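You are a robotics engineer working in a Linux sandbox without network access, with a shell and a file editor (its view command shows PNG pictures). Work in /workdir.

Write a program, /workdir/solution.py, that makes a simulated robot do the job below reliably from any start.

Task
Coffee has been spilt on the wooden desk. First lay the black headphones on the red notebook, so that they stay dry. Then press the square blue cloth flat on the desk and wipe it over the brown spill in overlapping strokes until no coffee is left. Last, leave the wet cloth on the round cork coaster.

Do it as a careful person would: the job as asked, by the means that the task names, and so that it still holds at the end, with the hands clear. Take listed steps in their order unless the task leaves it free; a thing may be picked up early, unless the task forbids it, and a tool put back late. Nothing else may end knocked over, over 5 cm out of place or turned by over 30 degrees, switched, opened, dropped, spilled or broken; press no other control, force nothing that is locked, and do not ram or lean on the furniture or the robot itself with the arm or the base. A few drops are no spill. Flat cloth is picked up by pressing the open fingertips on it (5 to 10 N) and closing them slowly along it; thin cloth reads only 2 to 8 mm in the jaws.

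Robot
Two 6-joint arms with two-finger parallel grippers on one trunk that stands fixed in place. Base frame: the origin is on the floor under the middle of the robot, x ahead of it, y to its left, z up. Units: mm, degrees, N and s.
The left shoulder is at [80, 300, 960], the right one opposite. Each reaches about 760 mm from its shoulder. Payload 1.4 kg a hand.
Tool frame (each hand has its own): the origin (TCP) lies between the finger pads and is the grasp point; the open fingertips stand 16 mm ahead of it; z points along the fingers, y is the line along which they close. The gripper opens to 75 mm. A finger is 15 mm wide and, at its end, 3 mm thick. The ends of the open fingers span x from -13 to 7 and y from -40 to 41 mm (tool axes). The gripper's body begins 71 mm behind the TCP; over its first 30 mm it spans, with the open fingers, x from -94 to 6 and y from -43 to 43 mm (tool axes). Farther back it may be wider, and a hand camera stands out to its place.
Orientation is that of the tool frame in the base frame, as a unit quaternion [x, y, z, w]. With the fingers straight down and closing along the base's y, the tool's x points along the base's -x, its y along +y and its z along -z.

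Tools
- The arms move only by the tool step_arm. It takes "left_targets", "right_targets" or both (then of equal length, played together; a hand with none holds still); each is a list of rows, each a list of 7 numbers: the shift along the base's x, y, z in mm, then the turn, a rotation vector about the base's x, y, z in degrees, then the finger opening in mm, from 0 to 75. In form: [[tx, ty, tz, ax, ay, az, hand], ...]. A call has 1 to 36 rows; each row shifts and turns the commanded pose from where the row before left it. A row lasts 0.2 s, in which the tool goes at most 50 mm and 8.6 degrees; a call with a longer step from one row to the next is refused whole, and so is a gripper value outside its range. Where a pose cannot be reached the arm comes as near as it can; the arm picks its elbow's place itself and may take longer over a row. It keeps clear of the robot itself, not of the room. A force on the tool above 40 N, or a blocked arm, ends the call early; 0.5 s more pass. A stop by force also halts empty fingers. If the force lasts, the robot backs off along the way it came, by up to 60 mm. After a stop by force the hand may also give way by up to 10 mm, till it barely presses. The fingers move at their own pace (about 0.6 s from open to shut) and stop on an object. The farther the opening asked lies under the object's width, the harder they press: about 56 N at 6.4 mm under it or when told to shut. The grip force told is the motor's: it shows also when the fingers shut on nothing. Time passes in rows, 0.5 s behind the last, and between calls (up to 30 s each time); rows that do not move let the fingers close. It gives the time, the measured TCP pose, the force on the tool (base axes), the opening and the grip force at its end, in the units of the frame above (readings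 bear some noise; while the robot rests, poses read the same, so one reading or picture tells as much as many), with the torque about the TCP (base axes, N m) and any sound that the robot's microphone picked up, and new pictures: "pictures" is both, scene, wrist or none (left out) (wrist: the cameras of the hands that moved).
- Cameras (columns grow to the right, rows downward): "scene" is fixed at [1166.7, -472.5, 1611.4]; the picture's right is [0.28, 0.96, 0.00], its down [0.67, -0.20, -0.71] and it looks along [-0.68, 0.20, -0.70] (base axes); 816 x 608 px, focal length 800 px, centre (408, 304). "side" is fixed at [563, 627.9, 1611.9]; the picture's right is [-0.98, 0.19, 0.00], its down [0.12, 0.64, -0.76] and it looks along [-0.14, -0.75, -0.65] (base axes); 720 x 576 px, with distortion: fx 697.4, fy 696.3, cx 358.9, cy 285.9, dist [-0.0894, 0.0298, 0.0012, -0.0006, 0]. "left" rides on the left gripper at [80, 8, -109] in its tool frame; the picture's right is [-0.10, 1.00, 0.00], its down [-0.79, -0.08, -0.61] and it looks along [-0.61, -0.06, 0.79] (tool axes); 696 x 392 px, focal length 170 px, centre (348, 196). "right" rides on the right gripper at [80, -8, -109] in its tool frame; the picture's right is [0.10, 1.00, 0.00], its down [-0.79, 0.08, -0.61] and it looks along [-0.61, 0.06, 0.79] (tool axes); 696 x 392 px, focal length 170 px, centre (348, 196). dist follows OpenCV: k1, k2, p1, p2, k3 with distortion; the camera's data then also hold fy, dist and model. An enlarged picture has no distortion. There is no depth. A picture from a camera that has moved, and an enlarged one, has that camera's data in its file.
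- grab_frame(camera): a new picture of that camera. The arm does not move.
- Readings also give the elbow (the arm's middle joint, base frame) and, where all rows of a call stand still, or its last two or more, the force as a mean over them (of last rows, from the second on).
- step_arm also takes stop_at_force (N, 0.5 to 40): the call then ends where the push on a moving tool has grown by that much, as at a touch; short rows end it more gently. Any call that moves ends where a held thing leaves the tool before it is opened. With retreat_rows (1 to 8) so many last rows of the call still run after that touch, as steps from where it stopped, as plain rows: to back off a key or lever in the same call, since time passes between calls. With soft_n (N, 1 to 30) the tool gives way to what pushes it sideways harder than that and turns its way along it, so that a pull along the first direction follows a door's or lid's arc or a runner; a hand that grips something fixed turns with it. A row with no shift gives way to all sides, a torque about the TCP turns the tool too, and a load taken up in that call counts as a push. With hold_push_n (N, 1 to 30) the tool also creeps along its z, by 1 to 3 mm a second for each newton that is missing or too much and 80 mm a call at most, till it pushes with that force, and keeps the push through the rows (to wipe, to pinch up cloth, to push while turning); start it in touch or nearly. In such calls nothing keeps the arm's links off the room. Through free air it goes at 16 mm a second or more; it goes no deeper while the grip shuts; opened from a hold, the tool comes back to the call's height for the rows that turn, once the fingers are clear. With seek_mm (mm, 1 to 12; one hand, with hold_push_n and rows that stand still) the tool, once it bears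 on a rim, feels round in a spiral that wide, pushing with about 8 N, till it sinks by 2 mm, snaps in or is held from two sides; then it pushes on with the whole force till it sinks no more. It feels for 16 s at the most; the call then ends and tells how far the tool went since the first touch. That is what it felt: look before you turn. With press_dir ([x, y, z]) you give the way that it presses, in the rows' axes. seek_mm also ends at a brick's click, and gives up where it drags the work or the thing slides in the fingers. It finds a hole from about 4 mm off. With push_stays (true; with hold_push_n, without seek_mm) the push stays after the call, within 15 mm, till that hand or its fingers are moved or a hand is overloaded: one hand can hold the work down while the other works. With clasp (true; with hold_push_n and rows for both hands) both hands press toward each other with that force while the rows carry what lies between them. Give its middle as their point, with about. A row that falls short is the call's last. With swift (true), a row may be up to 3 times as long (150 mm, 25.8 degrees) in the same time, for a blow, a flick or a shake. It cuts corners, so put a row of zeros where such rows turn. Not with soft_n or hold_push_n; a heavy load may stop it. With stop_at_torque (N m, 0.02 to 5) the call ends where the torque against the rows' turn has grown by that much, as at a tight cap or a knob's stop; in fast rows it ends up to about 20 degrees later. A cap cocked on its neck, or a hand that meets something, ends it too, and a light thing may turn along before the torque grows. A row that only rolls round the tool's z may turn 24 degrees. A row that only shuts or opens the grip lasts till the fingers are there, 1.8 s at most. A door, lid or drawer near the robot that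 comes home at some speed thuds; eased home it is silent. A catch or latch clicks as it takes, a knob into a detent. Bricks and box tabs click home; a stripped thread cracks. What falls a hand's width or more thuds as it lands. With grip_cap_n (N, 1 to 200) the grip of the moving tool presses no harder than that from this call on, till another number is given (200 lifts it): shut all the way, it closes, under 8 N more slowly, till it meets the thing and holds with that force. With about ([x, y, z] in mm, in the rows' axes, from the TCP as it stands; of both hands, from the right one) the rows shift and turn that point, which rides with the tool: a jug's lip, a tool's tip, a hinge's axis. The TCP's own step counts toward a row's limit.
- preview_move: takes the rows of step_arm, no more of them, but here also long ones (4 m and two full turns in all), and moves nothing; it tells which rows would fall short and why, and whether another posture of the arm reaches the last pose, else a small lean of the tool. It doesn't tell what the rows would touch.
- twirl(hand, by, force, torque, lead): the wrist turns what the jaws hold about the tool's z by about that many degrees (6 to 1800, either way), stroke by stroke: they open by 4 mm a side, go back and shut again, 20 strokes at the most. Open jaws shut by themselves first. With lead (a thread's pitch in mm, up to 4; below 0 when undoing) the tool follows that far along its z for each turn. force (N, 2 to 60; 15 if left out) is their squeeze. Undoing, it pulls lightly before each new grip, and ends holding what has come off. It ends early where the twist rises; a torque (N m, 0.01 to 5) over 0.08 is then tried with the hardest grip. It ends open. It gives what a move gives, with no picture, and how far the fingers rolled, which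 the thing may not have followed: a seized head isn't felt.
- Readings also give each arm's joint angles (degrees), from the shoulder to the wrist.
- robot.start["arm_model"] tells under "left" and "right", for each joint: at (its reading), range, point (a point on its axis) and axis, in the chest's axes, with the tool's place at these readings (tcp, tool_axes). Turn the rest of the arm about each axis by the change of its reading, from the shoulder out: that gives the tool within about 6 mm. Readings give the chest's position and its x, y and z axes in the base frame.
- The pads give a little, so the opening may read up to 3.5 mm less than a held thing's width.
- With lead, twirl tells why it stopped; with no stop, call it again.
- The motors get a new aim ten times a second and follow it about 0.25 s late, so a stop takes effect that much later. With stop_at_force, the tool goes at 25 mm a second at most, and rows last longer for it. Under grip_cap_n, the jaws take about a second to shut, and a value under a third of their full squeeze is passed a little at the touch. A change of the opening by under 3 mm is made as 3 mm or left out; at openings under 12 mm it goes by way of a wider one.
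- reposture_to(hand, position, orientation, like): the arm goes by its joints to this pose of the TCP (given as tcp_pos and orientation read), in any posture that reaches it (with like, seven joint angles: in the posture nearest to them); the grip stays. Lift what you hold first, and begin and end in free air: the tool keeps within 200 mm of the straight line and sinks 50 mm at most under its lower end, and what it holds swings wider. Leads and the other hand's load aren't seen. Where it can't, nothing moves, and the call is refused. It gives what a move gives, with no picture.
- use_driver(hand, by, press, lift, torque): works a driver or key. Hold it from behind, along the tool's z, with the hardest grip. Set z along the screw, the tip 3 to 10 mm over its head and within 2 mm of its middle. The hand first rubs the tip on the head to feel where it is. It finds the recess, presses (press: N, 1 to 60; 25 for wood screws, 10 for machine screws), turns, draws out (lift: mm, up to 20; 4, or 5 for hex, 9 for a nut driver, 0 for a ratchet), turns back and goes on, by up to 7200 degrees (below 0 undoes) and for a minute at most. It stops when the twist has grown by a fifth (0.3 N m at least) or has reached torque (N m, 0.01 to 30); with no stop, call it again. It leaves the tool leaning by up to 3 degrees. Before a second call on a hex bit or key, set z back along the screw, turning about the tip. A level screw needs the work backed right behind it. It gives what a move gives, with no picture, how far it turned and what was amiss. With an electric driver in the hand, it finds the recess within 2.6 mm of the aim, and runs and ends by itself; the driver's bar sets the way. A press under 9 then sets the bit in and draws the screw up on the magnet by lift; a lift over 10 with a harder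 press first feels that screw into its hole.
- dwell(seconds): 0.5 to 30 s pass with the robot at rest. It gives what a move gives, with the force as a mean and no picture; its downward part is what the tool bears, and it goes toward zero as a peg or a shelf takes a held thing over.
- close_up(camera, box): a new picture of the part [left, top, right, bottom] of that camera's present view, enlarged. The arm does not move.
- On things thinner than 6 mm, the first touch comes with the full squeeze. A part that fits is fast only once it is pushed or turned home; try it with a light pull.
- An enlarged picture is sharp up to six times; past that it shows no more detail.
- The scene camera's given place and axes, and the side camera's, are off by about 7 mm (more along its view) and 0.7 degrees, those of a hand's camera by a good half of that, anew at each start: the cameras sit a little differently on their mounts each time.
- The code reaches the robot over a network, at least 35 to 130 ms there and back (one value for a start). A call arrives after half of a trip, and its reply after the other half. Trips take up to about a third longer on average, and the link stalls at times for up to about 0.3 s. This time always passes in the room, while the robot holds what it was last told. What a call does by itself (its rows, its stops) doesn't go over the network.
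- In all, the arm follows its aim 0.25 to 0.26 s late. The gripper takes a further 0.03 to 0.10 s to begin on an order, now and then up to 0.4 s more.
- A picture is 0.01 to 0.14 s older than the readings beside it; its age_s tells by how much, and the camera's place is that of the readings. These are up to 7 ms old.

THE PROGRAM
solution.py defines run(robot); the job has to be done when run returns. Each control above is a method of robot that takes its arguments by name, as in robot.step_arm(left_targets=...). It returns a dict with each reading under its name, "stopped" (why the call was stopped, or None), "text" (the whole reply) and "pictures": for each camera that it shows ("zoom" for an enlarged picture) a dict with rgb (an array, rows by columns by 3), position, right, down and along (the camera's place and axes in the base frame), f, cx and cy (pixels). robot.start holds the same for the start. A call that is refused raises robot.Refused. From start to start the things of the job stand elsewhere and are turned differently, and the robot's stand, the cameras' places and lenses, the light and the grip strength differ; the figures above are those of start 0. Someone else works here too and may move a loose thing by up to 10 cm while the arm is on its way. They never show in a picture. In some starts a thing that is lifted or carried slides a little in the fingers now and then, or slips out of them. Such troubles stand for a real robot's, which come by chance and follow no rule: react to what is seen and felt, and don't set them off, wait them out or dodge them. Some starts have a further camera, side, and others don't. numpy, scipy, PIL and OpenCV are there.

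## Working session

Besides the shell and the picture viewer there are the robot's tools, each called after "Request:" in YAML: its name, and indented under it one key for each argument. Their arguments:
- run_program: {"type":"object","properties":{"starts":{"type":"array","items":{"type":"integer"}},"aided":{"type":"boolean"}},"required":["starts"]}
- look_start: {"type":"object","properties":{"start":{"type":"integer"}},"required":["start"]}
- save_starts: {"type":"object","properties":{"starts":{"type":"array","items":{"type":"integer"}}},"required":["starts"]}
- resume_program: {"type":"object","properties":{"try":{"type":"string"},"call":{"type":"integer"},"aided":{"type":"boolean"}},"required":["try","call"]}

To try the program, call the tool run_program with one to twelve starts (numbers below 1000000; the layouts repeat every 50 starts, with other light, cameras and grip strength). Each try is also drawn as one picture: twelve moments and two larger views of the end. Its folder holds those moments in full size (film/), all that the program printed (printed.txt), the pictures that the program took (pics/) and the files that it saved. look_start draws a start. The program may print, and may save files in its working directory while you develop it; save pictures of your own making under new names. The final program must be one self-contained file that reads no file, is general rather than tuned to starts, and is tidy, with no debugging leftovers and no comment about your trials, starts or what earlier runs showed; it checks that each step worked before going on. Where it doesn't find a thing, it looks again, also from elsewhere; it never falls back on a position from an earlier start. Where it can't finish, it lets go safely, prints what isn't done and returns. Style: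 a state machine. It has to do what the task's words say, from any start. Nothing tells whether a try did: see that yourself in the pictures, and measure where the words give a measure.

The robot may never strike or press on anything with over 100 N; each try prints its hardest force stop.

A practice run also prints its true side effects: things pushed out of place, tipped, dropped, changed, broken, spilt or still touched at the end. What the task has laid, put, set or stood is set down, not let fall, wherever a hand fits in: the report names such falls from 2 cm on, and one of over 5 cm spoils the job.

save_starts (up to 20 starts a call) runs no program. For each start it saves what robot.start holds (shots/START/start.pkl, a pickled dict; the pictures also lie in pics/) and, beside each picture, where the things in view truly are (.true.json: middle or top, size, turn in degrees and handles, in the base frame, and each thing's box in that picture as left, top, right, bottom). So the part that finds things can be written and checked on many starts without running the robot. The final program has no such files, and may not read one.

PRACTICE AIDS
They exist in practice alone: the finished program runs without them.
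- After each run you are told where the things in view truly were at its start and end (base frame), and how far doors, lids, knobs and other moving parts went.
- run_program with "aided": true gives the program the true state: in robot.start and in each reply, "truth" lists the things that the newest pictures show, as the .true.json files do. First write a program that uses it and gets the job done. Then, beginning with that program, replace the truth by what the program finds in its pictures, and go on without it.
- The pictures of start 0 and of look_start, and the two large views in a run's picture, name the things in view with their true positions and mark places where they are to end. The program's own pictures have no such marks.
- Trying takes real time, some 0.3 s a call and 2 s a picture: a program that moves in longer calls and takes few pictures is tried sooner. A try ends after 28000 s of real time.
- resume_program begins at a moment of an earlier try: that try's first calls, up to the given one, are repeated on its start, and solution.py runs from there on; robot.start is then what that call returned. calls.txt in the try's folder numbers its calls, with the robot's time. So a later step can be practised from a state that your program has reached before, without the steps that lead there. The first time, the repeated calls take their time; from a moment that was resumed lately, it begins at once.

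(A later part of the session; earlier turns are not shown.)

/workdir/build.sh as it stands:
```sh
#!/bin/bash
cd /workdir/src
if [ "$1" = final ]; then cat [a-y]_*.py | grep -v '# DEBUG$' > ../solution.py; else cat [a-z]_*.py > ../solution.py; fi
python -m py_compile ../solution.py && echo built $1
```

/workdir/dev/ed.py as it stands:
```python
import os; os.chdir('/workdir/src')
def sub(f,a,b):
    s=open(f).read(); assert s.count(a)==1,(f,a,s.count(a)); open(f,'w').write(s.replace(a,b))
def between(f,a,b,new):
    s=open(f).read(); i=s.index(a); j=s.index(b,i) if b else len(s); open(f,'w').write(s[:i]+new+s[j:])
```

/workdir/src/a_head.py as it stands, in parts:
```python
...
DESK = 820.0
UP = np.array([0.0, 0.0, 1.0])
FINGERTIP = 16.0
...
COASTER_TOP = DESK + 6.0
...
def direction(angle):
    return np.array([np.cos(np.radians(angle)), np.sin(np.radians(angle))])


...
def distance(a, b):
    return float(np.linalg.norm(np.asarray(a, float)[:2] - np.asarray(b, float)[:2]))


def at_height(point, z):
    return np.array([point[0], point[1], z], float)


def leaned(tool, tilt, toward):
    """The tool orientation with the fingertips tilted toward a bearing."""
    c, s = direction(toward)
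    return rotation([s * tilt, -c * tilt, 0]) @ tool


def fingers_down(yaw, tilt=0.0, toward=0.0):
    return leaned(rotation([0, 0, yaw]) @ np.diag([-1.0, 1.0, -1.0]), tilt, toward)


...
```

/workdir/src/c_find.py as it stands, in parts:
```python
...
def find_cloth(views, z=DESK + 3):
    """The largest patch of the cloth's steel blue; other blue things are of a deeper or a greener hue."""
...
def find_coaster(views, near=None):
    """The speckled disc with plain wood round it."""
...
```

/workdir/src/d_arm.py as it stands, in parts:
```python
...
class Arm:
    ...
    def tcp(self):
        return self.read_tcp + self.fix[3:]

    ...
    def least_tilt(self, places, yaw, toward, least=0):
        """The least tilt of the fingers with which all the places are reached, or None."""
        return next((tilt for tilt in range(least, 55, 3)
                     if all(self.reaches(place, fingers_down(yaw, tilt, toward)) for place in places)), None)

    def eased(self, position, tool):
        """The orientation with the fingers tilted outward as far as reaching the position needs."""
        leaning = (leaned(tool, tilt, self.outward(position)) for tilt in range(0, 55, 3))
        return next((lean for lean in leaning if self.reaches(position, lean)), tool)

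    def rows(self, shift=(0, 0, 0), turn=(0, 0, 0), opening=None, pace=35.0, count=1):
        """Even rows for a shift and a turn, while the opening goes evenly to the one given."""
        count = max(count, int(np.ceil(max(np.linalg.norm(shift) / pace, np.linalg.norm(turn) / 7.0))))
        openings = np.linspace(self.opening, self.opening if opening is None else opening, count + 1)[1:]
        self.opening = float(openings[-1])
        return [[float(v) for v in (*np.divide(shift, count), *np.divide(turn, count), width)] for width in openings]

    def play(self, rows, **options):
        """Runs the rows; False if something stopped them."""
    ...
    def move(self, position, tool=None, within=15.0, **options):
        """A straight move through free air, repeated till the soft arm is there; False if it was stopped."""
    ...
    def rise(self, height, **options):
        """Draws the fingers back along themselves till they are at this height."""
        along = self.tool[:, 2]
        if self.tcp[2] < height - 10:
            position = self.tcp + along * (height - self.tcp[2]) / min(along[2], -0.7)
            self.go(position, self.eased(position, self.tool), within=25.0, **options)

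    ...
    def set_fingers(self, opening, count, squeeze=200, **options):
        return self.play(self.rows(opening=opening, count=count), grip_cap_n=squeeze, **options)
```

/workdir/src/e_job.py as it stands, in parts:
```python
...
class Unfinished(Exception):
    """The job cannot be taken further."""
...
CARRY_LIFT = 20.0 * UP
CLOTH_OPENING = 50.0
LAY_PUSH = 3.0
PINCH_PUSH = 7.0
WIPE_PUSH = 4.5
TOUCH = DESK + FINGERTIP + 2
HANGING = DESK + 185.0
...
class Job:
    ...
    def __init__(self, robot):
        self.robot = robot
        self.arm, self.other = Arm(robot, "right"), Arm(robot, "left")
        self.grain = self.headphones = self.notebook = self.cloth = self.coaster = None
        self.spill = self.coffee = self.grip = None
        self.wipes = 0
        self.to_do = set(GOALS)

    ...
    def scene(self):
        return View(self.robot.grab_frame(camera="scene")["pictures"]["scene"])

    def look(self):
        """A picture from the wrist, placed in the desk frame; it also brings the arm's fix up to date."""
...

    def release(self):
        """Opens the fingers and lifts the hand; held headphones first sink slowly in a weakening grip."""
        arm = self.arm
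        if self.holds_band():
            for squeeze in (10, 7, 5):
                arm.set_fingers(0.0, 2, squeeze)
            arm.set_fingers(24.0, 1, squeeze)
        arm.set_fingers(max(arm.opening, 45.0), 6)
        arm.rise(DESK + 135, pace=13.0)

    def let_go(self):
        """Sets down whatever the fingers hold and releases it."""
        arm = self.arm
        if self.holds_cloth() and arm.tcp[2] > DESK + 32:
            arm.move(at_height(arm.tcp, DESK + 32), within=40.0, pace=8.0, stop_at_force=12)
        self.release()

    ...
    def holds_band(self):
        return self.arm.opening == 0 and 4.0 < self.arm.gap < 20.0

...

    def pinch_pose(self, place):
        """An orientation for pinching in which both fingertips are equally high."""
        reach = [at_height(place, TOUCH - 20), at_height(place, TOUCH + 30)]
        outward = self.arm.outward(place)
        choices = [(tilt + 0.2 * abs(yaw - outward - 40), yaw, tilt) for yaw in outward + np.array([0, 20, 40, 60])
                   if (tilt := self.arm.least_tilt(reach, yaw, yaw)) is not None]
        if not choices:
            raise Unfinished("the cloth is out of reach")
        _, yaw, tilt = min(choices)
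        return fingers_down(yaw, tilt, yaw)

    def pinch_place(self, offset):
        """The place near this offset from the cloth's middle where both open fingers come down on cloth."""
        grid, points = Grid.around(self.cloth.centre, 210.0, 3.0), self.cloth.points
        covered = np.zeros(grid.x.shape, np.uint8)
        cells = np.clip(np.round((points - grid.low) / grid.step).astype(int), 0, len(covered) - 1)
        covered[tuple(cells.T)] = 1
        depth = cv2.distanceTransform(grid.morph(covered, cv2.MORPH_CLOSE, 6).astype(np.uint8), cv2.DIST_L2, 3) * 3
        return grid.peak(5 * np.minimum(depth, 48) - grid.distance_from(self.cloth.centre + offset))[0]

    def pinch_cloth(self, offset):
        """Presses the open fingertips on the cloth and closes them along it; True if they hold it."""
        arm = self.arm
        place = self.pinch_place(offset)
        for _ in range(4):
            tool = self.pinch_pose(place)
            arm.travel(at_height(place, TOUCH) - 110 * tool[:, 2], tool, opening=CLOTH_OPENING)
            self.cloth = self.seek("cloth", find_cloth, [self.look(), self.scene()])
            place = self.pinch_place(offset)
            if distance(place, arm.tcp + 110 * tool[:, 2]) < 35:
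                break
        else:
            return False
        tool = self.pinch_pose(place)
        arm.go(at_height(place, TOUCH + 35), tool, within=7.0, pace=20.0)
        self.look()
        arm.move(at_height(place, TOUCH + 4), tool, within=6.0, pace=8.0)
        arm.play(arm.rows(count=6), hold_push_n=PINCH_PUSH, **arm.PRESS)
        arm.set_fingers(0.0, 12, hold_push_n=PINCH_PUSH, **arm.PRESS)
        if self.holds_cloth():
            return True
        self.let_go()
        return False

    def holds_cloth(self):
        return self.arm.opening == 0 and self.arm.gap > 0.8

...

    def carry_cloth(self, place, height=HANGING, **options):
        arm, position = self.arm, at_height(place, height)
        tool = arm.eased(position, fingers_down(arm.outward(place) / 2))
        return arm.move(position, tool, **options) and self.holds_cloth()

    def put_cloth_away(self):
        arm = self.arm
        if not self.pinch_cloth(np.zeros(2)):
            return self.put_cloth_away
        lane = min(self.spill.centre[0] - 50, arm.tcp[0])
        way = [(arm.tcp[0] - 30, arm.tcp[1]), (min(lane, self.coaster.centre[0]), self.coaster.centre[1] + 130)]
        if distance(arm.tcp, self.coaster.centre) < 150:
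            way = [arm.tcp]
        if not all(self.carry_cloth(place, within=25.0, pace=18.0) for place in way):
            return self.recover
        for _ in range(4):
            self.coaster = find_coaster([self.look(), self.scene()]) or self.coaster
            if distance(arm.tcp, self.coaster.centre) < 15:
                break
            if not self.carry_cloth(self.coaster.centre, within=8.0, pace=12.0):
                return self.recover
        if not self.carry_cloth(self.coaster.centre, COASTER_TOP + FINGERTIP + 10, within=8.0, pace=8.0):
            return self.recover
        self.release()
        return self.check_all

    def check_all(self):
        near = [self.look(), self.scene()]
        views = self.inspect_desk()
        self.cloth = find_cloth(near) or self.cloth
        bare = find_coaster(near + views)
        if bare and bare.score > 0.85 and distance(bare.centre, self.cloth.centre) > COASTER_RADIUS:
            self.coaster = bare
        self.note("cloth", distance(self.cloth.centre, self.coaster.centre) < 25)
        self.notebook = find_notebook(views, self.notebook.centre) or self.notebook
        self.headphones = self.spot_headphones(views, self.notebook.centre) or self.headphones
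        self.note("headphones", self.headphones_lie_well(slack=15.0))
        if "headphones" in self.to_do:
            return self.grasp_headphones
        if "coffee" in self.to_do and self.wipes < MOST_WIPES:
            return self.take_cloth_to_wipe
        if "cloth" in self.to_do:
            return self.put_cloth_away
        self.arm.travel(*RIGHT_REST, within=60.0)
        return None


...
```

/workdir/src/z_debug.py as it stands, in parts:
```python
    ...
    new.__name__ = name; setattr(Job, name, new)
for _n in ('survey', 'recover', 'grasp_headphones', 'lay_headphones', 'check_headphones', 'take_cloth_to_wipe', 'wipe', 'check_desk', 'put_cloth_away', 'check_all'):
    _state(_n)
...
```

```bash
cd /workdir/dev; python - <<'E'
from ed import *
f='e_job.py'
between(f,"    def release(self):","    def let_go(self):",'''    def release(self):
        """Opens the fingers and lifts the hand; held headphones first sink slowly in a weakening grip."""
        arm, squeezes = self.arm, (10, 7, 5) if self.holds_band() else ()
        for squeeze in squeezes:
            arm.set_fingers(0.0, 2, squeeze)
        if arm.opening < 24:
            arm.set_fingers(24.0, 1, min(squeezes, default=200))
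        lift = np.clip(DESK + 75 - arm.tcp[2], 0, 35)
        arm.play(arm.rows(lift * UP, opening=max(arm.opening, 45.0), count=6), grip_cap_n=200)
        arm.rise(DESK + 135, pace=13.0)

''')
between(f,"    def pinch_pose(self, place):","    def pinch_place(self",'''    def pinch_pose(self, place):
        """An orientation for pinching in which both fingertips are equally high; after a miss, a little rolled."""
        reach = [at_height(place, TOUCH - 20), at_height(place, TOUCH + 30)]
        outward = self.arm.outward(place)
        choices = [(tilt + 0.2 * abs(yaw - outward - 40), yaw, tilt) for yaw in outward + np.array([0, 20, 40, 60])
                   if (tilt := self.arm.least_tilt(reach, yaw, yaw)) is not None]
        if not choices:
            raise Unfinished("the cloth is out of reach")
        _, yaw, tilt = min(choices)
        roll = SAG * direction(yaw - outward)[1] + (0, 3, -3)[self.missed_pinches % 3]
        return leaned(fingers_down(yaw, tilt, yaw), roll, yaw + 90)

''')
sub(f,"        if self.holds_cloth():\n            return True\n        self.let_go()\n        return False\n","        if self.holds_cloth():\n            self.missed_pinches = 0\n            return True\n        self.missed_pinches += 1\n        self.let_go()\n        return False\n")
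sub(f,"        self.wipes = 0\n","        self.wipes = self.missed_pinches = 0\n")
sub(f,"CLOTH_OPENING = 50.0\n","CLOTH_OPENING = 50.0\nSAG = 4.0\n")
between(f,"    def carry_cloth(self","    def put_cloth_away(self):",'''    def carry_cloth(self, place, height=HANGING, twist=0.0, **options):
        arm, position = self.arm, at_height(place, height)
        tool = arm.eased(position, fingers_down(arm.outward(place) + twist))
        return arm.move(position, tool, **options) and self.holds_cloth()

''')
between(f,"        if not all(self.carry_cloth(place, within=25.0","    def check_all(self):",'''        if not all(self.carry_cloth(place, within=25.0, pace=18.0) for place in way):
            return self.recover
        for _ in range(4):
            self.coaster = find_coaster([self.look(), self.scene()]) or self.coaster
            if distance(arm.tcp, self.coaster.centre) < 15:
                break
            if not self.carry_cloth(self.coaster.centre, within=8.0, pace=12.0):
                return self.recover
        return self.coil_cloth

    def coil_cloth(self):
        """Lowers the hanging cloth while turning it, so that it winds up in a small heap on the coaster."""
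        heights = np.linspace(HANGING, COASTER_TOP + FINGERTIP + 10, 5)
        for height, twist in zip(heights, np.linspace(-70, 90, 5)):
            if not self.carry_cloth(self.coaster.centre, height, twist, within=12.0, pace=6.0):
                return self.recover
        self.release()
        return self.check_all

''')
sub(f,"self.cloth = find_cloth(near) or self.cloth","self.cloth = find_cloth(near, DESK + 18) or self.cloth")
sub(f,"self.coaster.centre) < 25)\n        self.notebook","self.coaster.centre) < 36)\n        self.notebook")
sub('z_debug.py',"'put_cloth_away', ","'put_cloth_away', 'coil_cloth', ")
E
cd /workdir; ./build.sh; grep -n "CORD\|held_offset(views)" src/*.py
```

```text
built
src/e_job.py:251:            aim = self.notebook.centre - self.held_offset(views)
```

Request:
run_program:
  starts: [12,13,15,17,19,22,23,24]
  aided: true

```text
start 12: the program ran to its end; ended at 170 s after 92 calls; force stops 0; side effects: none; picture: runs/016_start12/film.png
truly, at the start (base frame, mm): headphones middle [721.0, -445.0, 862.0], turned -90.0 degrees; notebook middle [692.0, -162.0, 826.0], turned 24.0 degrees; cleaning cloth middle [423.0, 98.0, 821.0], its own corners [[313.0, 198.0, 821.0], [326.0, -9.0, 821.0], [525.0, 1.0, 821.0], [512.0, 208.0, 822.0]], 100% lying open; coaster middle [404.0, -499.0, 823.0], turned -173.0 degrees; usb stick middle [586.0, 215.0, 824.0], turned -78.0 degrees; usb stick middle [581.0, 170.0, 824.0], turned -90.0 degrees; memory card middle [585.0, 100.0, 825.0], turned -96.0 degrees; memory card middle [585.0, 60.0, 825.0], turned -89.0 degrees; card tray middle [585.0, 60.0, 825.0], turned -90.0 degrees; pen middle [655.0, 150.0, 825.0], turned -83.0 degrees; spare windscreen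 middle [705.0, 260.0, 868.0], turned -90.0 degrees; memory card middle [585.0, 20.0, 825.0], turned -82.0 degrees
truly, at the end (base frame, mm): headphones middle [704.0, -154.0, 875.0], turned -122.0 degrees; notebook middle [692.0, -162.0, 826.0], turned 24.0 degrees; cleaning cloth middle [400.0, -498.0, 837.0], its own corners [[478.0, -541.0, 824.0], [324.0, -498.0, 823.0], [332.0, -476.0, 822.0], [430.0, -550.0, 821.0]], 25% lying open; coaster middle [404.0, -499.0, 823.0], turned -173.0 degrees
truly, parts that move: microphone turns from 0 (shut) to 25 (open) degrees: 0 at the start, 0 to 0 on the way, 0 at the end; ctrl key slides from 0 (shut) to 2 (open) mm: -0 at the start, -0 to -0 on the way, -0 at the end; fn key slides from 0 (shut) to 2 (open) mm: -0 at the start, -0 to -0 on the way, -0 at the end; shift key slides from 0 (shut) to 2 (open) mm: -0 at the start, -0 to -0 on the way, -0 at the end; alt key slides from 0 (shut) to 2 (open) mm: -0 at the start, -0 to -0 on the way, -0 at the end; caps key slides from 0 (shut) to 2 (open) mm: -0 at the start, -0 to -0 on the way, -0 at the end; tab key slides from 0 (shut) to 2 (open) mm: -0 at the start, -0 to -0 on the way, -0 at the end; tick key slides from 0 (shut) to 2 (open) mm: -0 at the start, -0 to -0 on the way, -0 at the end
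The job is done.
survey grasp_hea lay_headp check_hea take_clot wipe check_des put_cloth coil_clot check_all

start 13: the program ran to its end; ended at 174 s after 88 calls; force stops 0; side effects: none; picture: runs/016_start13/film.png
truly, at the start (base frame, mm): headphones middle [671.0, -395.0, 862.0], turned -90.0 degrees; notebook middle [662.0, -114.0, 826.0], turned -81.0 degrees; cleaning cloth middle [373.0, 148.0, 821.0], its own corners [[263.0, 248.0, 821.0], [276.0, 41.0, 821.0], [475.0, 51.0, 821.0], [462.0, 258.0, 822.0]], 100% lying open; coaster middle [302.0, -407.0, 823.0], turned -72.0 degrees; usb stick middle [536.0, 265.0, 824.0], turned -78.0 degrees; usb stick middle [531.0, 220.0, 824.0], turned -90.0 degrees; memory card middle [535.0, 150.0, 825.0], turned -96.0 degrees; memory card middle [535.0, 110.0, 825.0], turned -89.0 degrees; card tray middle [535.0, 110.0, 825.0], turned -90.0 degrees; pen middle [605.0, 200.0, 825.0], turned -83.0 degrees; memory card middle [535.0, 70.0, 825.0], turned -82.0 degrees; spare windscreen middle [655.0, 310.0, 868.0], turned -90.0 degrees; rechargeable cell middle [675.0, 242.0, 831.0], turned -90.0 degrees; rechargeable cell middle [675.0, 212.0, 831.0], turned -90.0 degrees; rechargeable cell middle [675.0, 182.0, 831.0], turned -90.0 degrees; cell tray middle [675.0, 195.0, 827.0], turned -90.0 degrees
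truly, at the end (base frame, mm): headphones middle [669.0, -117.0, 875.0], turned -110.0 degrees; notebook middle [662.0, -114.0, 826.0], turned -81.0 degrees; cleaning cloth middle [302.0, -409.0, 836.0], its own corners [[381.0, -386.0, 823.0], [289.0, -347.0, 821.0], [257.0, -424.0, 827.0], [342.0, -413.0, 827.0]], 30% lying open; coaster middle [302.0, -407.0, 823.0], turned -72.0 degrees; microphone middle [468.0, -736.0, 1200.0], turned to 0.0 degrees (shut 0.0, open 25.0); foam windscreen middle [432.0, -735.0, 1249.0], turned -162.0 degrees
truly, parts that move: microphone turns from 0 (shut) to 25 (open) degrees: 0 at the start, 0 to 0 on the way, 0 at the end; ctrl key slides from 0 (shut) to 2 (open) mm: -0 at the start, -0 to -0 on the way, -0 at the end; fn key slides from 0 (shut) to 2 (open) mm: -0 at the start, -0 to -0 on the way, -0 at the end; shift key slides from 0 (shut) to 2 (open) mm: -0 at the start, -0 to -0 on the way, -0 at the end; alt key slides from 0 (shut) to 2 (open) mm: -0 at the start, -0 to -0 on the way, -0 at the end; caps key slides from 0 (shut) to 2 (open) mm: -0 at the start, -0 to -0 on the way, -0 at the end; letter z key slides from 0 (shut) to 2 (open) mm: -0 at the start, -0 to -0 on the way, -0 at the end; letter a key slides from 0 (shut) to 2 (open) mm: -0 at the start, -0 to -0 on the way, -0 at the end
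The job is done.
survey grasp_hea lay_headp check_hea take_clot wipe check_des put_cloth coil_clot check_all

start 15: the program ran to its end; ended at 166 s after 90 calls; force stops 0; side effects: none; picture: runs/016_start15/film.png
truly, at the start (base frame, mm): headphones middle [671.0, -445.0, 862.0], turned -90.0 degrees; notebook middle [623.0, -190.0, 826.0], turned -100.0 degrees; cleaning cloth middle [373.0, 98.0, 821.0], its own corners [[263.0, 198.0, 821.0], [276.0, -9.0, 821.0], [475.0, 2.0, 821.0], [462.0, 208.0, 822.0]], 100% lying open; coaster middle [285.0, -435.0, 823.0], turned 134.0 degrees; usb stick middle [535.0, 215.0, 824.0], turned -78.0 degrees; usb stick middle [531.0, 170.0, 824.0], turned -90.0 degrees; memory card middle [535.0, 100.0, 825.0], turned -96.0 degrees; spare windscreen middle [655.0, 260.0, 868.0], turned -90.0 degrees; memory card middle [535.0, 60.0, 825.0], turned -89.0 degrees; card tray middle [535.0, 60.0, 825.0], turned -90.0 degrees; pen middle [605.0, 150.0, 825.0], turned -83.0 degrees; memory card middle [535.0, 20.0, 825.0], turned -82.0 degrees; rechargeable cell middle [675.0, 192.0, 831.0], turned -90.0 degrees; rechargeable cell middle [675.0, 162.0, 831.0], turned -90.0 degrees; cell tray middle [675.0, 145.0, 827.0], turned -90.0 degrees; rechargeable cell middle [675.0, 132.0, 831.0], turned -90.0 degrees
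truly, at the end (base frame, mm): headphones middle [625.0, -178.0, 875.0], turned -106.0 degrees; notebook middle [623.0, -190.0, 826.0], turned -101.0 degrees; cleaning cloth middle [289.0, -436.0, 835.0], its own corners [[388.0, -405.0, 821.0], [278.0, -411.0, 831.0], [259.0, -461.0, 828.0], [322.0, -446.0, 830.0]], 30% lying open; coaster middle [285.0, -435.0, 823.0], turned 134.0 degrees
truly, parts that move: microphone turns from 0 (shut) to 25 (open) degrees: 0 at the start, 0 to 0 on the way, 0 at the end; ctrl key slides from 0 (shut) to 2 (open) mm: -0 at the start, -0 to -0 on the way, -0 at the end; fn key slides from 0 (shut) to 2 (open) mm: -0 at the start, -0 to -0 on the way, -0 at the end; shift key slides from 0 (shut) to 2 (open) mm: -0 at the start, -0 to -0 on the way, -0 at the end; alt key slides from 0 (shut) to 2 (open) mm: -0 at the start, -0 to -0 on the way, -0 at the end; caps key slides from 0 (shut) to 2 (open) mm: -0 at the start, -0 to -0 on the way, -0 at the end; letter z key slides from 0 (shut) to 2 (open) mm: -0 at the start, -0 to -0 on the way, -0 at the end; tab key slides from 0 (shut) to 2 (open) mm: -0 at the start, -0 to -0 on the way, -0 at the end
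The job is done.
survey grasp_hea lay_headp check_hea take_clot wipe check_des put_cloth coil_clot check_all

start 17: the program ran to its end; ended at 219 s after 126 calls; force stops 0; side effects: none; picture: runs/016_start17/film.png
truly, at the start (base frame, mm): headphones middle [671.0, -445.0, 862.0], turned -90.0 degrees; notebook middle [613.0, -228.0, 826.0], turned -172.0 degrees; cleaning cloth middle [373.0, 98.0, 821.0], its own corners [[263.0, 198.0, 821.0], [276.0, -9.0, 821.0], [475.0, 1.0, 821.0], [462.0, 208.0, 822.0]], 100% lying open; coaster middle [425.0, -440.0, 823.0], turned 95.0 degrees; usb stick middle [536.0, 215.0, 824.0], turned -78.0 degrees; usb stick middle [531.0, 170.0, 824.0], turned -90.0 degrees; memory card middle [535.0, 100.0, 825.0], turned -96.0 degrees; spare windscreen middle [655.0, 260.0, 868.0], turned -90.0 degrees; memory card middle [535.0, 60.0, 825.0], turned -89.0 degrees; card tray middle [535.0, 60.0, 825.0], turned -90.0 degrees; pen middle [605.0, 150.0, 825.0], turned -83.0 degrees; memory card middle [535.0, 20.0, 825.0], turned -82.0 degrees; rechargeable cell middle [675.0, 192.0, 831.0], turned -90.0 degrees; rechargeable cell middle [675.0, 162.0, 831.0], turned -90.0 degrees; cell tray middle [675.0, 145.0, 827.0], turned -90.0 degrees; rechargeable cell middle [675.0, 132.0, 831.0], turned -90.0 degrees
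truly, at the end (base frame, mm): headphones middle [622.0, -231.0, 879.0], turned -80.0 degrees; notebook middle [613.0, -228.0, 826.0], turned -172.0 degrees; cleaning cloth middle [443.0, -415.0, 838.0], its own corners [[502.0, -352.0, 822.0], [381.0, -465.0, 821.0], [403.0, -466.0, 828.0], [486.0, -447.0, 828.0]], 27% lying open; coaster middle [432.0, -419.0, 823.0], turned 90.0 degrees; microphone middle [468.0, -786.0, 1200.0], turned to 0.0 degrees (shut 0.0, open 25.0); foam windscreen middle [432.0, -785.0, 1249.0], turned -162.0 degrees
truly, parts that move: microphone turns from 0 (shut) to 25 (open) degrees: 0 at the start, 0 to 0 on the way, 0 at the end; ctrl key slides from 0 (shut) to 2 (open) mm: -0 at the start, -0 to -0 on the way, -0 at the end; fn key slides from 0 (shut) to 2 (open) mm: -0 at the start, -0 to -0 on the way, -0 at the end; shift key slides from 0 (shut) to 2 (open) mm: -0 at the start, -0 to -0 on the way, -0 at the end; alt key slides from 0 (shut) to 2 (open) mm: -0 at the start, -0 to -0 on the way, -0 at the end; caps key slides from 0 (shut) to 2 (open) mm: -0 at the start, -0 to -0 on the way, -0 at the end; letter z key slides from 0 (shut) to 2 (open) mm: -0 at the start, -0 to -0 on the way, -0 at the end; tab key slides from 0 (shut) to 2 (open) mm: -0 at the start, -0 to -0 on the way, -0 at the end
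The job is done.
survey grasp_hea lay_headp check_hea take_clot wipe check_des put_cloth coil_clot check_all put_cloth coil_clot check_all

start 19: the program ran to its end; ended at 159 s after 86 calls; force stops 0; side effects: none; picture: runs/016_start19/film.png
truly, at the start (base frame, mm): headphones middle [671.0, -395.0, 862.0], turned -90.0 degrees; notebook middle [646.0, -154.0, 826.0], turned 172.0 degrees; cleaning cloth middle [373.0, 148.0, 821.0], its own corners [[263.0, 248.0, 821.0], [276.0, 41.0, 821.0], [475.0, 52.0, 821.0], [462.0, 258.0, 822.0]], 100% lying open; coaster middle [298.0, -474.0, 823.0], turned -15.0 degrees; usb stick middle [535.0, 265.0, 824.0], turned -78.0 degrees; usb stick middle [531.0, 220.0, 824.0], turned -90.0 degrees; memory card middle [535.0, 150.0, 825.0], turned -96.0 degrees; memory card middle [535.0, 110.0, 825.0], turned -89.0 degrees; card tray middle [535.0, 110.0, 825.0], turned -90.0 degrees; pen middle [605.0, 200.0, 825.0], turned -83.0 degrees; memory card middle [535.0, 70.0, 825.0], turned -82.0 degrees; spare windscreen middle [655.0, 310.0, 868.0], turned -90.0 degrees; rechargeable cell middle [675.0, 242.0, 831.0], turned -90.0 degrees; rechargeable cell middle [675.0, 212.0, 831.0], turned -90.0 degrees; rechargeable cell middle [675.0, 182.0, 831.0], turned -90.0 degrees; cell tray middle [675.0, 195.0, 827.0], turned -90.0 degrees
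truly, at the end (base frame, mm): headphones middle [647.0, -149.0, 878.0], turned -98.0 degrees; notebook middle [646.0, -154.0, 826.0], turned 172.0 degrees; cleaning cloth middle [291.0, -474.0, 838.0], its own corners [[383.0, -428.0, 821.0], [275.0, -447.0, 830.0], [263.0, -473.0, 827.0], [319.0, -505.0, 827.0]], 29% lying open; coaster middle [298.0, -474.0, 823.0], turned -15.0 degrees; microphone middle [468.0, -736.0, 1200.0], turned to 0.0 degrees (shut 0.0, open 25.0); foam windscreen middle [432.0, -735.0, 1249.0], turned -162.0 degrees
truly, parts that move: microphone turns from 0 (shut) to 25 (open) degrees: 0 at the start, 0 to 0 on the way, 0 at the end; ctrl key slides from 0 (shut) to 2 (open) mm: -0 at the start, -0 to -0 on the way, -0 at the end; fn key slides from 0 (shut) to 2 (open) mm: -0 at the start, -0 to -0 on the way, -0 at the end; shift key slides from 0 (shut) to 2 (open) mm: -0 at the start, -0 to -0 on the way, -0 at the end; alt key slides from 0 (shut) to 2 (open) mm: -0 at the start, -0 to -0 on the way, -0 at the end; caps key slides from 0 (shut) to 2 (open) mm: -0 at the start, -0 to -0 on the way, -0 at the end; letter z key slides from 0 (shut) to 2 (open) mm: -0 at the start, -0 to -0 on the way, -0 at the end; letter a key slides from 0 (shut) to 2 (open) mm: -0 at the start, -0 to -0 on the way, -0 at the end
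The job is done.
survey grasp_hea lay_headp check_hea take_clot wipe check_des put_cloth coil_clot check_all

start 22: the program ran to its end; ended at 196 s after 104 calls; force stops 0; side effects: none; picture: runs/016_start22/film.png
truly, at the start (base frame, mm): headphones middle [671.0, -495.0, 862.0], turned -90.0 degrees; notebook middle [640.0, -232.0, 826.0], turned 46.0 degrees; cleaning cloth middle [373.0, 48.0, 821.0], its own corners [[263.0, 148.0, 821.0], [276.0, -59.0, 821.0], [475.0, -49.0, 821.0], [462.0, 158.0, 822.0]], 100% lying open; coaster middle [390.0, -629.0, 823.0], turned -99.0 degrees; usb stick middle [536.0, 165.0, 824.0], turned -78.0 degrees; usb stick middle [531.0, 120.0, 824.0], turned -90.0 degrees; spare windscreen middle [655.0, 210.0, 868.0], turned -90.0 degrees; memory card middle [535.0, 50.0, 825.0], turned -96.0 degrees; pen middle [605.0, 100.0, 825.0], turned -83.0 degrees; memory card middle [535.0, 10.0, 825.0], turned -89.0 degrees; card tray middle [535.0, 10.0, 825.0], turned -90.0 degrees; memory card middle [535.0, -30.0, 825.0], turned -82.0 degrees; rechargeable cell middle [675.0, 142.0, 831.0], turned -90.0 degrees
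truly, at the end (base frame, mm): headphones middle [642.0, -224.0, 875.0], turned -121.0 degrees; notebook middle [640.0, -232.0, 826.0], turned 46.0 degrees; cleaning cloth middle [384.0, -621.0, 836.0], its own corners [[443.0, -625.0, 826.0], [352.0, -550.0, 821.0], [357.0, -614.0, 827.0], [396.0, -674.0, 833.0]], 36% lying open; coaster middle [390.0, -629.0, 823.0], turned -99.0 degrees
truly, parts that move: ctrl key slides from 0 (shut) to 2 (open) mm: -0 at the start, -0 to -0 on the way, -0 at the end; fn key slides from 0 (shut) to 2 (open) mm: -0 at the start, -0 to -0 on the way, -0 at the end; shift key slides from 0 (shut) to 2 (open) mm: -0 at the start, -0 to -0 on the way, -0 at the end; caps key slides from 0 (shut) to 2 (open) mm: -0 at the start, -0 to -0 on the way, -0 at the end; alt key slides from 0 (shut) to 2 (open) mm: -0 at the start, -0 to -0 on the way, -0 at the end; letter z key slides from 0 (shut) to 2 (open) mm: -0 at the start, -0 to -0 on the way, -0 at the end; tab key slides from 0 (shut) to 2 (open) mm: -0 at the start, -0 to -0 on the way, -0 at the end; tick key slides from 0 (shut) to 2 (open) mm: -0 at the start, -0 to -0 on the way, -0 at the end
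The job is done.
survey grasp_hea lay_headp check_hea take_clot take_clot wipe check_des put_cloth coil_clot check_all

start 23: the program ran to its end; ended at 163 s after 86 calls; force stops 0; side effects: none; picture: runs/016_start23/film.png
truly, at the start (base frame, mm): headphones middle [621.0, -395.0, 862.0], turned -90.0 degrees; notebook middle [553.0, -175.0, 826.0], turned -88.0 degrees; cleaning cloth middle [323.0, 148.0, 821.0], its own corners [[213.0, 248.0, 821.0], [226.0, 41.0, 821.0], [425.0, 52.0, 821.0], [412.0, 258.0, 822.0]], 100% lying open; coaster middle [340.0, -513.0, 823.0], turned 161.0 degrees; usb stick middle [485.0, 265.0, 824.0], turned -78.0 degrees; usb stick middle [481.0, 220.0, 824.0], turned -90.0 degrees; memory card middle [485.0, 150.0, 825.0], turned -96.0 degrees; memory card middle [485.0, 110.0, 825.0], turned -89.0 degrees; card tray middle [485.0, 110.0, 825.0], turned -90.0 degrees; pen middle [555.0, 200.0, 825.0], turned -83.0 degrees; spare windscreen middle [605.0, 310.0, 868.0], turned -90.0 degrees; memory card middle [485.0, 70.0, 825.0], turned -82.0 degrees; rechargeable cell middle [625.0, 242.0, 831.0], turned -90.0 degrees; rechargeable cell middle [625.0, 212.0, 831.0], turned -90.0 degrees; cell tray middle [625.0, 195.0, 827.0], turned -90.0 degrees; rechargeable cell middle [625.0, 182.0, 831.0], turned -90.0 degrees
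truly, at the end (base frame, mm): headphones middle [562.0, -171.0, 879.0], turned -105.0 degrees; notebook middle [553.0, -175.0, 826.0], turned -88.0 degrees; cleaning cloth middle [345.0, -506.0, 838.0], its own corners [[438.0, -522.0, 823.0], [295.0, -443.0, 821.0], [306.0, -529.0, 832.0], [370.0, -535.0, 827.0]], 29% lying open; coaster middle [340.0, -513.0, 823.0], turned 161.0 degrees; microphone middle [418.0, -736.0, 1200.0], turned to 0.0 degrees (shut 0.0, open 25.0); foam windscreen middle [382.0, -735.0, 1249.0], turned -162.0 degrees; usb stick middle [485.0, 265.0, 824.0], turned -78.0 degrees; ctrl key middle [554.0, -605.0, 826.0], slid to -0.0 (shut 0.0, open 2.0); fn key middle [554.0, -626.0, 826.0], slid to -0.0 (shut 0.0, open 2.0); usb stick middle [481.0, 220.0, 824.0], turned -90.0 degrees; alt key middle [554.0, -648.0, 826.0], slid to -0.0 (shut 0.0, open 2.0); shift key middle [573.0, -614.0, 827.0], slid to -0.0 (shut 0.0, open 2.0)
truly, parts that move: microphone turns from 0 (shut) to 25 (open) degrees: 0 at the start, 0 to 0 on the way, 0 at the end; ctrl key slides from 0 (shut) to 2 (open) mm: -0 at the start, -0 to -0 on the way, -0 at the end; fn key slides from 0 (shut) to 2 (open) mm: -0 at the start, -0 to -0 on the way, -0 at the end; alt key slides from 0 (shut) to 2 (open) mm: -0 at the start, -0 to -0 on the way, -0 at the end; shift key slides from 0 (shut) to 2 (open) mm: -0 at the start, -0 to -0 on the way, -0 at the end; caps key slides from 0 (shut) to 2 (open) mm: -0 at the start, -0 to -0 on the way, -0 at the end; letter z key slides from 0 (shut) to 2 (open) mm: -0 at the start, -0 to -0 on the way, -0 at the end; tab key slides from 0 (shut) to 2 (open) mm: -0 at the start, -0 to -0 on the way, -0 at the end
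The job is done.
survey grasp_hea lay_headp check_hea take_clot wipe check_des put_cloth coil_clot check_all

start 24: the program ran to its end; ended at 172 s after 96 calls; force stops 0; side effects: none; picture: runs/016_start24/film.png
truly, at the start (base frame, mm): headphones middle [671.0, -445.0, 862.0], turned -90.0 degrees; notebook middle [600.0, -215.0, 826.0], turned -76.0 degrees; cleaning cloth middle [373.0, 98.0, 821.0], its own corners [[263.0, 198.0, 821.0], [276.0, -9.0, 821.0], [475.0, 2.0, 821.0], [462.0, 208.0, 822.0]], 100% lying open; coaster middle [373.0, -355.0, 823.0], turned 172.0 degrees; usb stick middle [535.0, 215.0, 824.0], turned -78.0 degrees; usb stick middle [531.0, 170.0, 824.0], turned -90.0 degrees; memory card middle [535.0, 100.0, 825.0], turned -96.0 degrees; spare windscreen middle [655.0, 260.0, 868.0], turned -90.0 degrees; memory card middle [535.0, 60.0, 825.0], turned -89.0 degrees; pen middle [605.0, 150.0, 825.0], turned -83.0 degrees; card tray middle [535.0, 60.0, 825.0], turned -90.0 degrees; memory card middle [535.0, 20.0, 825.0], turned -82.0 degrees; rechargeable cell middle [675.0, 192.0, 831.0], turned -90.0 degrees; rechargeable cell middle [675.0, 162.0, 831.0], turned -90.0 degrees; cell tray middle [675.0, 145.0, 827.0], turned -90.0 degrees; ctrl key middle [604.0, -655.0, 826.0], slid to -0.0 (shut 0.0, open 2.0)
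truly, at the end (base frame, mm): headphones middle [601.0, -202.0, 875.0], turned -106.0 degrees; notebook middle [600.0, -215.0, 826.0], turned -76.0 degrees; cleaning cloth middle [379.0, -343.0, 839.0], its own corners [[433.0, -342.0, 821.0], [351.0, -349.0, 827.0], [327.0, -377.0, 833.0], [420.0, -371.0, 829.0]], 25% lying open; coaster middle [373.0, -355.0, 823.0], turned 172.0 degrees
truly, parts that move: ctrl key slides from 0 (shut) to 2 (open) mm: -0 at the start, -0 to -0 on the way, -0 at the end; microphone turns from 0 (shut) to 25 (open) degrees: 0 at the start, 0 to 0 on the way, 0 at the end; fn key slides from 0 (shut) to 2 (open) mm: -0 at the start, -0 to -0 on the way, -0 at the end; shift key slides from 0 (shut) to 2 (open) mm: -0 at the start, -0 to -0 on the way, -0 at the end; alt key slides from 0 (shut) to 2 (open) mm: -0 at the start, -0 to -0 on the way, -0 at the end; caps key slides from 0 (shut) to 2 (open) mm: -0 at the start, -0 to -0 on the way, -0 at the end; letter z key slides from 0 (shut) to 2 (open) mm: -0 at the start, -0 to -0 on the way, -0 at the end; tab key slides from 0 (shut) to 2 (open) mm: -0 at the start, -0 to -0 on the way, -0 at the end
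The job is done.
survey grasp_hea lay_headp check_hea take_clot wipe check_des put_cloth coil_clot check_all
```

```bash
cd /workdir; cat lg.sh; awk '/STATE check_desk/{p=1} p' runs/016_start17/log.txt | cut -c1-170 | head -120
```

```text
#!/bin/bash
# lg.sh run from to : compact log
grep -v grab_frame runs/$1/log.txt | sed -n "$2,$3p" | sed 's/\.0\b//g; s/cleaning //; s/, /,/g; s/^ *//; s/headphones/hp/' | cut -c1-${4:-170}
STATE check_desk
   58 t=112.2 n=10 d=[48, -216, 21] o=75 -> [419, -172, 972] yaw=20 lean=[5.1, -0.4] F=[10, 3, 3] gap=75.0  
   59 grab_frame ['right']
      fix [-0.7, 0.2, -0.6, -18.2, 5.9, 4.1] (192, 206)
   60 grab_frame ['scene']
      traces seen=1.00 None
      find_cloth: [344.9, 45.6] h=0 s=29295.00
      find_coaster: [412.0, -436.0] h=0 s=1.19
STATE put_cloth_away
   61 t=116.1 n=11 d=[-65, 214, -26] o=50 -> [349, 44, 957] yaw=90 lean=[2.7, 7.0] F=[-4, -6, -2] gap=49.0  
   62 grab_frame ['right']
      fix [-2.2, 0.1, -1.6, -11.3, 5.1, 1.1] (23, 31)
   63 grab_frame ['scene']
      find_cloth: [344.2, 43.7] h=0 s=28458.00
   64 t=118.0 n=5 d=[-11, 1, -81] o=50 -> [346, 45, 877] yaw=90 lean=[-2.6, 0.6] F=[0, -1, 2] gap=49.0  
   65 grab_frame ['right']
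      fix [-1.8, -0.1, -1.6, -10.9, 3.2, 0.1] (18, 20)
   66 t=119.7 n=5 d=[-2, 1, -34] o=50 -> [343, 44, 842] yaw=90 lean=[-2.9, 0.1] F=[-2, -3, 0] gap=49.0  
      TRUE cleaning cloth [370.0, 30.0, 824.0] z=844.0 open=0.73
   67 t=121.5 n=6 d=[0, 0, 0] o=50 -> [343, 45, 841] yaw=90 lean=[-2.3, -0.1] F=[6, 7, 7] gap=48.8 [7.0] 
      TRUE cleaning cloth [370.0, 30.0, 824.0] z=845.0 open=0.73
   68 t=130.4 n=12 d=[0, 0, 0] o=0 -> [350, 45, 839] yaw=91 lean=[-0.3, 0.1] F=[0, 0, 9] gap=3.6 [7.0] 
      TRUE cleaning cloth [372.0, 32.0, 825.0] z=850.0 open=0.67
   69 t=133.0 n=10 d=[-30, 0, 166] o=0 -> [312, 43, 967] yaw=54 lean=[6.6, 12.0] F=[2, 2, -2] gap=3.4  
      TRUE cleaning cloth [326.0, 41.0, 904.0] z=956.0 open=0.23
   70 t=134.2 n=3 d=[8, 2, 38] o=0 -> [319, 45, 1016] yaw=53 lean=[9.7, 13.1] F=[0, 0, -1] gap=3.4  
      TRUE cleaning cloth [335.0, 45.0, 953.0] z=1006.0 open=0.22
   71 t=138.8 n=20 d=[31, -351, -11] o=0 -> [350, -304, 1003] yaw=-2 lean=[4.0, -0.8] F=[-6, 2, -5] gap=3.2  
      TRUE cleaning cloth [361.0, -309.0, 944.0] z=997.0 open=0.24
   72 grab_frame ['right']
      TRUE cleaning cloth [361.0, -306.0, 944.0] z=997.0 open=0.23
      fix [-0.3, -0.1, -0.7, -21.3, 8.3, 4.9] (236, 278)
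   73 grab_frame ['scene']
      TRUE cleaning cloth [361.0, -309.0, 944.0] z=997.0 open=0.24
      find_coaster: [412.0, -434.0] h=0 s=1.09
   74 t=142.7 n=13 d=[72, -135, -3] o=0 -> [413, -434, 1007] yaw=-20 lean=[11.3, -4.3] F=[-6, 3, -4] gap=3.2  
      TRUE cleaning cloth [437.0, -445.0, 943.0] z=994.0 open=0.23
   75 grab_frame ['right']
      TRUE cleaning cloth [437.0, -443.0, 943.0] z=994.0 open=0.23
      fix [0.2, 0.2, -0.7, -17.8, 8.3, 3.2] (220, 227)
   76 grab_frame ['scene']
      TRUE cleaning cloth [437.0, -445.0, 943.0] z=994.0 open=0.23
      find_coaster: [410.0, -450.0] h=0 s=1.03
   77 t=144.7 n=2 d=[-6, -16, -1] o=0 -> [410, -450, 1005] yaw=-23 lean=[8.4, -3.4] F=[2, -1, 1] gap=3.2  
      TRUE cleaning cloth [431.0, -458.0, 942.0] z=994.0 open=0.23
   78 grab_frame ['right']
      TRUE cleaning cloth [431.0, -459.0, 942.0] z=994.0 open=0.23
      fix [0.2, 0.2, -0.8, -18.0, 8.3, 3.2] (241, 250)
   79 grab_frame ['scene']
      TRUE cleaning cloth [430.0, -459.0, 942.0] z=994.0 open=0.23
      find_coaster: [402.0, -458.0] h=0 s=0.85
STATE coil_cloth
   80 t=148.3 n=11 d=[-8, -8, 0] o=0 -> [403, -460, 1000] yaw=-95 lean=[4.0, -2.4] F=[6, -3, 2] gap=3.4  
      TRUE cleaning cloth [420.0, -466.0, 935.0] z=990.0 open=0.24
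   81 t=150.2 n=6 d=[-1, 2, -33] o=0 -> [399, -459, 972] yaw=-56 lean=[3.7, -0.9] F=[-4, 2, -2] gap=3.2  
      TRUE cleaning cloth [416.0, -468.0, 909.0] z=963.0 open=0.24
   82 t=152.5 n=8 d=[3, 1, -44] o=0 -> [405, -458, 931] yaw=-15 lean=[0.3, 0.5] F=[-7, 2, 0] gap=3.2  
      TRUE cleaning cloth [421.0, -468.0, 869.0] z=922.0 open=0.24
   83 t=154.5 n=7 d=[-3, 0, -41] o=0 -> [401, -457, 883] yaw=25 lean=[-0.9, 0.1] F=[10, -3, -1] gap=3.2  
      TRUE cleaning cloth [422.0, -469.0, 840.0] z=873.0 open=0.29
   84 t=156.4 n=6 d=[1, -1, -31] o=0 -> [404, -460, 857] yaw=65 lean=[0.9, -0.5] F=[0, 0, 1] gap=3.2  
      TRUE cleaning cloth [424.0, -471.0, 833.0] z=855.0 open=0.29
   85 t=161.9 n=1 d=[0, 0, 0] o=24 -> [403, -460, 857] yaw=65 lean=[0.8, -0.5] F=[0, -2, 1] gap=24.4  
      TRUE cleaning cloth [421.0, -470.0, 833.0] z=855.0 open=0.3
   86 t=163.7 n=6 d=[0, 0, 35] o=45 -> [400, -458, 883] yaw=66 lean=[-0.5, 0.4] F=[1, 0, -1] gap=45.2  
      TRUE cleaning cloth [421.0, -470.0, 836.0] z=863.0 open=0.31
   87 t=165.5 n=6 d=[1, -1, 72] o=45 -> [402, -458, 955] yaw=66 lean=[-0.5, 0.4] F=[-1, 1, -2] gap=45.2  
STATE check_all
   88 grab_frame ['right']
      fix [-0.0, 0.6, -0.9, -15.3, -0.5, 4.2] (210, 213)
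   89 grab_frame ['scene']
   90 t=168.3 n=9 d=[14, 295, 14] o=75 -> [420, -174, 980] yaw=20 lean=[3.5, 0.1] F=[-10, -5, -4] gap=75.0  
   91 grab_frame ['right']
      fix [-0.6, 0.2, -0.8, -17.9, 5.9, 5.1] (208, 222)
   92 grab_frame ['scene']
      traces seen=1.00 None
      find_cloth: [412.7, -463.0] h=0 s=10296.00
      find_cloth: [409.0, -468.1] h=0 s=10494.00
      find_coaster: [410.0, -412.0] h=0 s=0.91
      find_notebook: [601.0, -224.5] h=98 s=0.74
      find_headphones: [623.5, -223.0] h=10 s=0.48
      find_headphones: [616.0, -225.5] h=4 s=0.53
STATE put_cloth_away
   93 t=172.7 n=9 d=[-5, -311, -33] o=50 -> [413, -477, 948] yaw=13 lean=[1.9, 0.2] F=[-9, 4, -3] gap=50.0  
   94 grab_frame ['right']
      fix [0.2, 0.3, -0.8, -17.9, 3.4, 3.9] (228, 247)
   95 grab_frame ['scene']
      find_cloth: [406.6, -464.2] h=0 s=11745.00
   96 t=174.5 n=4 d=[-24, 10, -73] o=50 -> [390, -471, 870] yaw=13 lean=[-1.1, 2.6] F=[4, -2, 1] gap=50.0  
      TRUE cleaning cloth [421.0, -470.0, 836.0] z=861.0 open=0.31
   97 grab_frame ['right']
      fix [0.2, 0.3, -0.5, -18.2, 5.2, 2.6] (200, 208)
   98 t=176.2 n=4 d=[-1, -1, -27] o=50 -> [390, -471, 849] yaw=13 lean=[0.4, 2.4] F=[4, -1, 2] gap=50.0  
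      TRUE cleaning cloth [422.0, -470.0, 833.0] z=858.0 open=0.31
   99 t=176.9 n=1 d=[-2, 1, -7] o=50 -> [390, -471, 846] yaw=13 lean=[0.2, 2.3] F=[-4, 2, 4] gap=50.0  
      TRUE cleaning cloth [421.0, -470.0, 833.0] z=858.0 open=0.31
  100 t=178.7 n=6 d=[0, 0, 0] o=50 -> [390, -471, 845] yaw=13 lean=[0.3, 2.4] F=[-1, 1, 7] gap=50.0 [7.0] 
  101 t=186.7 n=12 d=[0, 0, 0] o=0 -> [388, -482, 842] yaw=12 lean=[-0.1, -0.4] F=[0, -2, 9] gap=6.2 [7.0] 
      TRUE cleaning cloth [417.0, -485.0, 832.0] z=858.0 open=0.23
      TRUE coaster [430.0, -427.0, 823.0] yaw=93.0 tilt=0 z=[820.0, 826.0]
  102 t=189.2 n=10 d=[0, 0, 163] o=0 -> [386, -468, 974] yaw=-28 lean=[8.1, -0.8] F=[1, 0, -3] gap=4.8  
      TRUE cleaning cloth [417.0, -476.0, 955.0] z=992.0 open=0.19
      TRUE coaster [432.0, -419.0, 823.0] yaw=90.0 tilt=0 z=[820.0, 826.0]
  103 t=190.2 n=2 d=[2, -13, 31] o=0 -> [388, -480, 1013] yaw=-29 lean=[9.1, -4.8] F=[-8, 3, -5] gap=4.8  
      TRUE cleaning cloth [419.0, -489.0, 995.0] z=1033.0 open=0.19
  104 grab_frame ['right']
      TRUE cleaning cloth [419.0, -489.0, 995.0] z=1033.0 open=0.2
      fix [0.3, -0.0, -0.7, -18.3, 9.2, 3.2] (238, 252)
  105 grab_frame ['scene']
      find_coaster: [416.0, -412.0] h=0 s=1.13
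  106 t=192.8 n=6 d=[28, 64, -9] o=0 -> [414, -414, 1005] yaw=-19 lean=[8.4, -2.9] F=[-2, 0, -2] gap=4.8  
      TRUE cleaning cloth [445.0, -427.0, 986.0] z=1024.0 open=0.19
  107 grab_frame ['right']
      TRUE cleaning cloth [445.0, -427.0, 986.0] z=1025.0 open=0.19
      fix [0.1, 0.2, -1.0, -18.6, 6.8, 3.5] (241, 246)
  108 grab_frame ['scene']
      find_coaster: [420.0, -420.0] h=0 s=1.16
STATE coil_cloth
  109 t=196.2 n=10 d=[6, -3, -1] o=0 -> [422, -419, 999] yaw=-87 lean=[7.6, -2.9] F=[6, -2, 2] gap=4.8  
      TRUE cleaning cloth [445.0, -437.0, 977.0] z=1014.0 open=0.19
```

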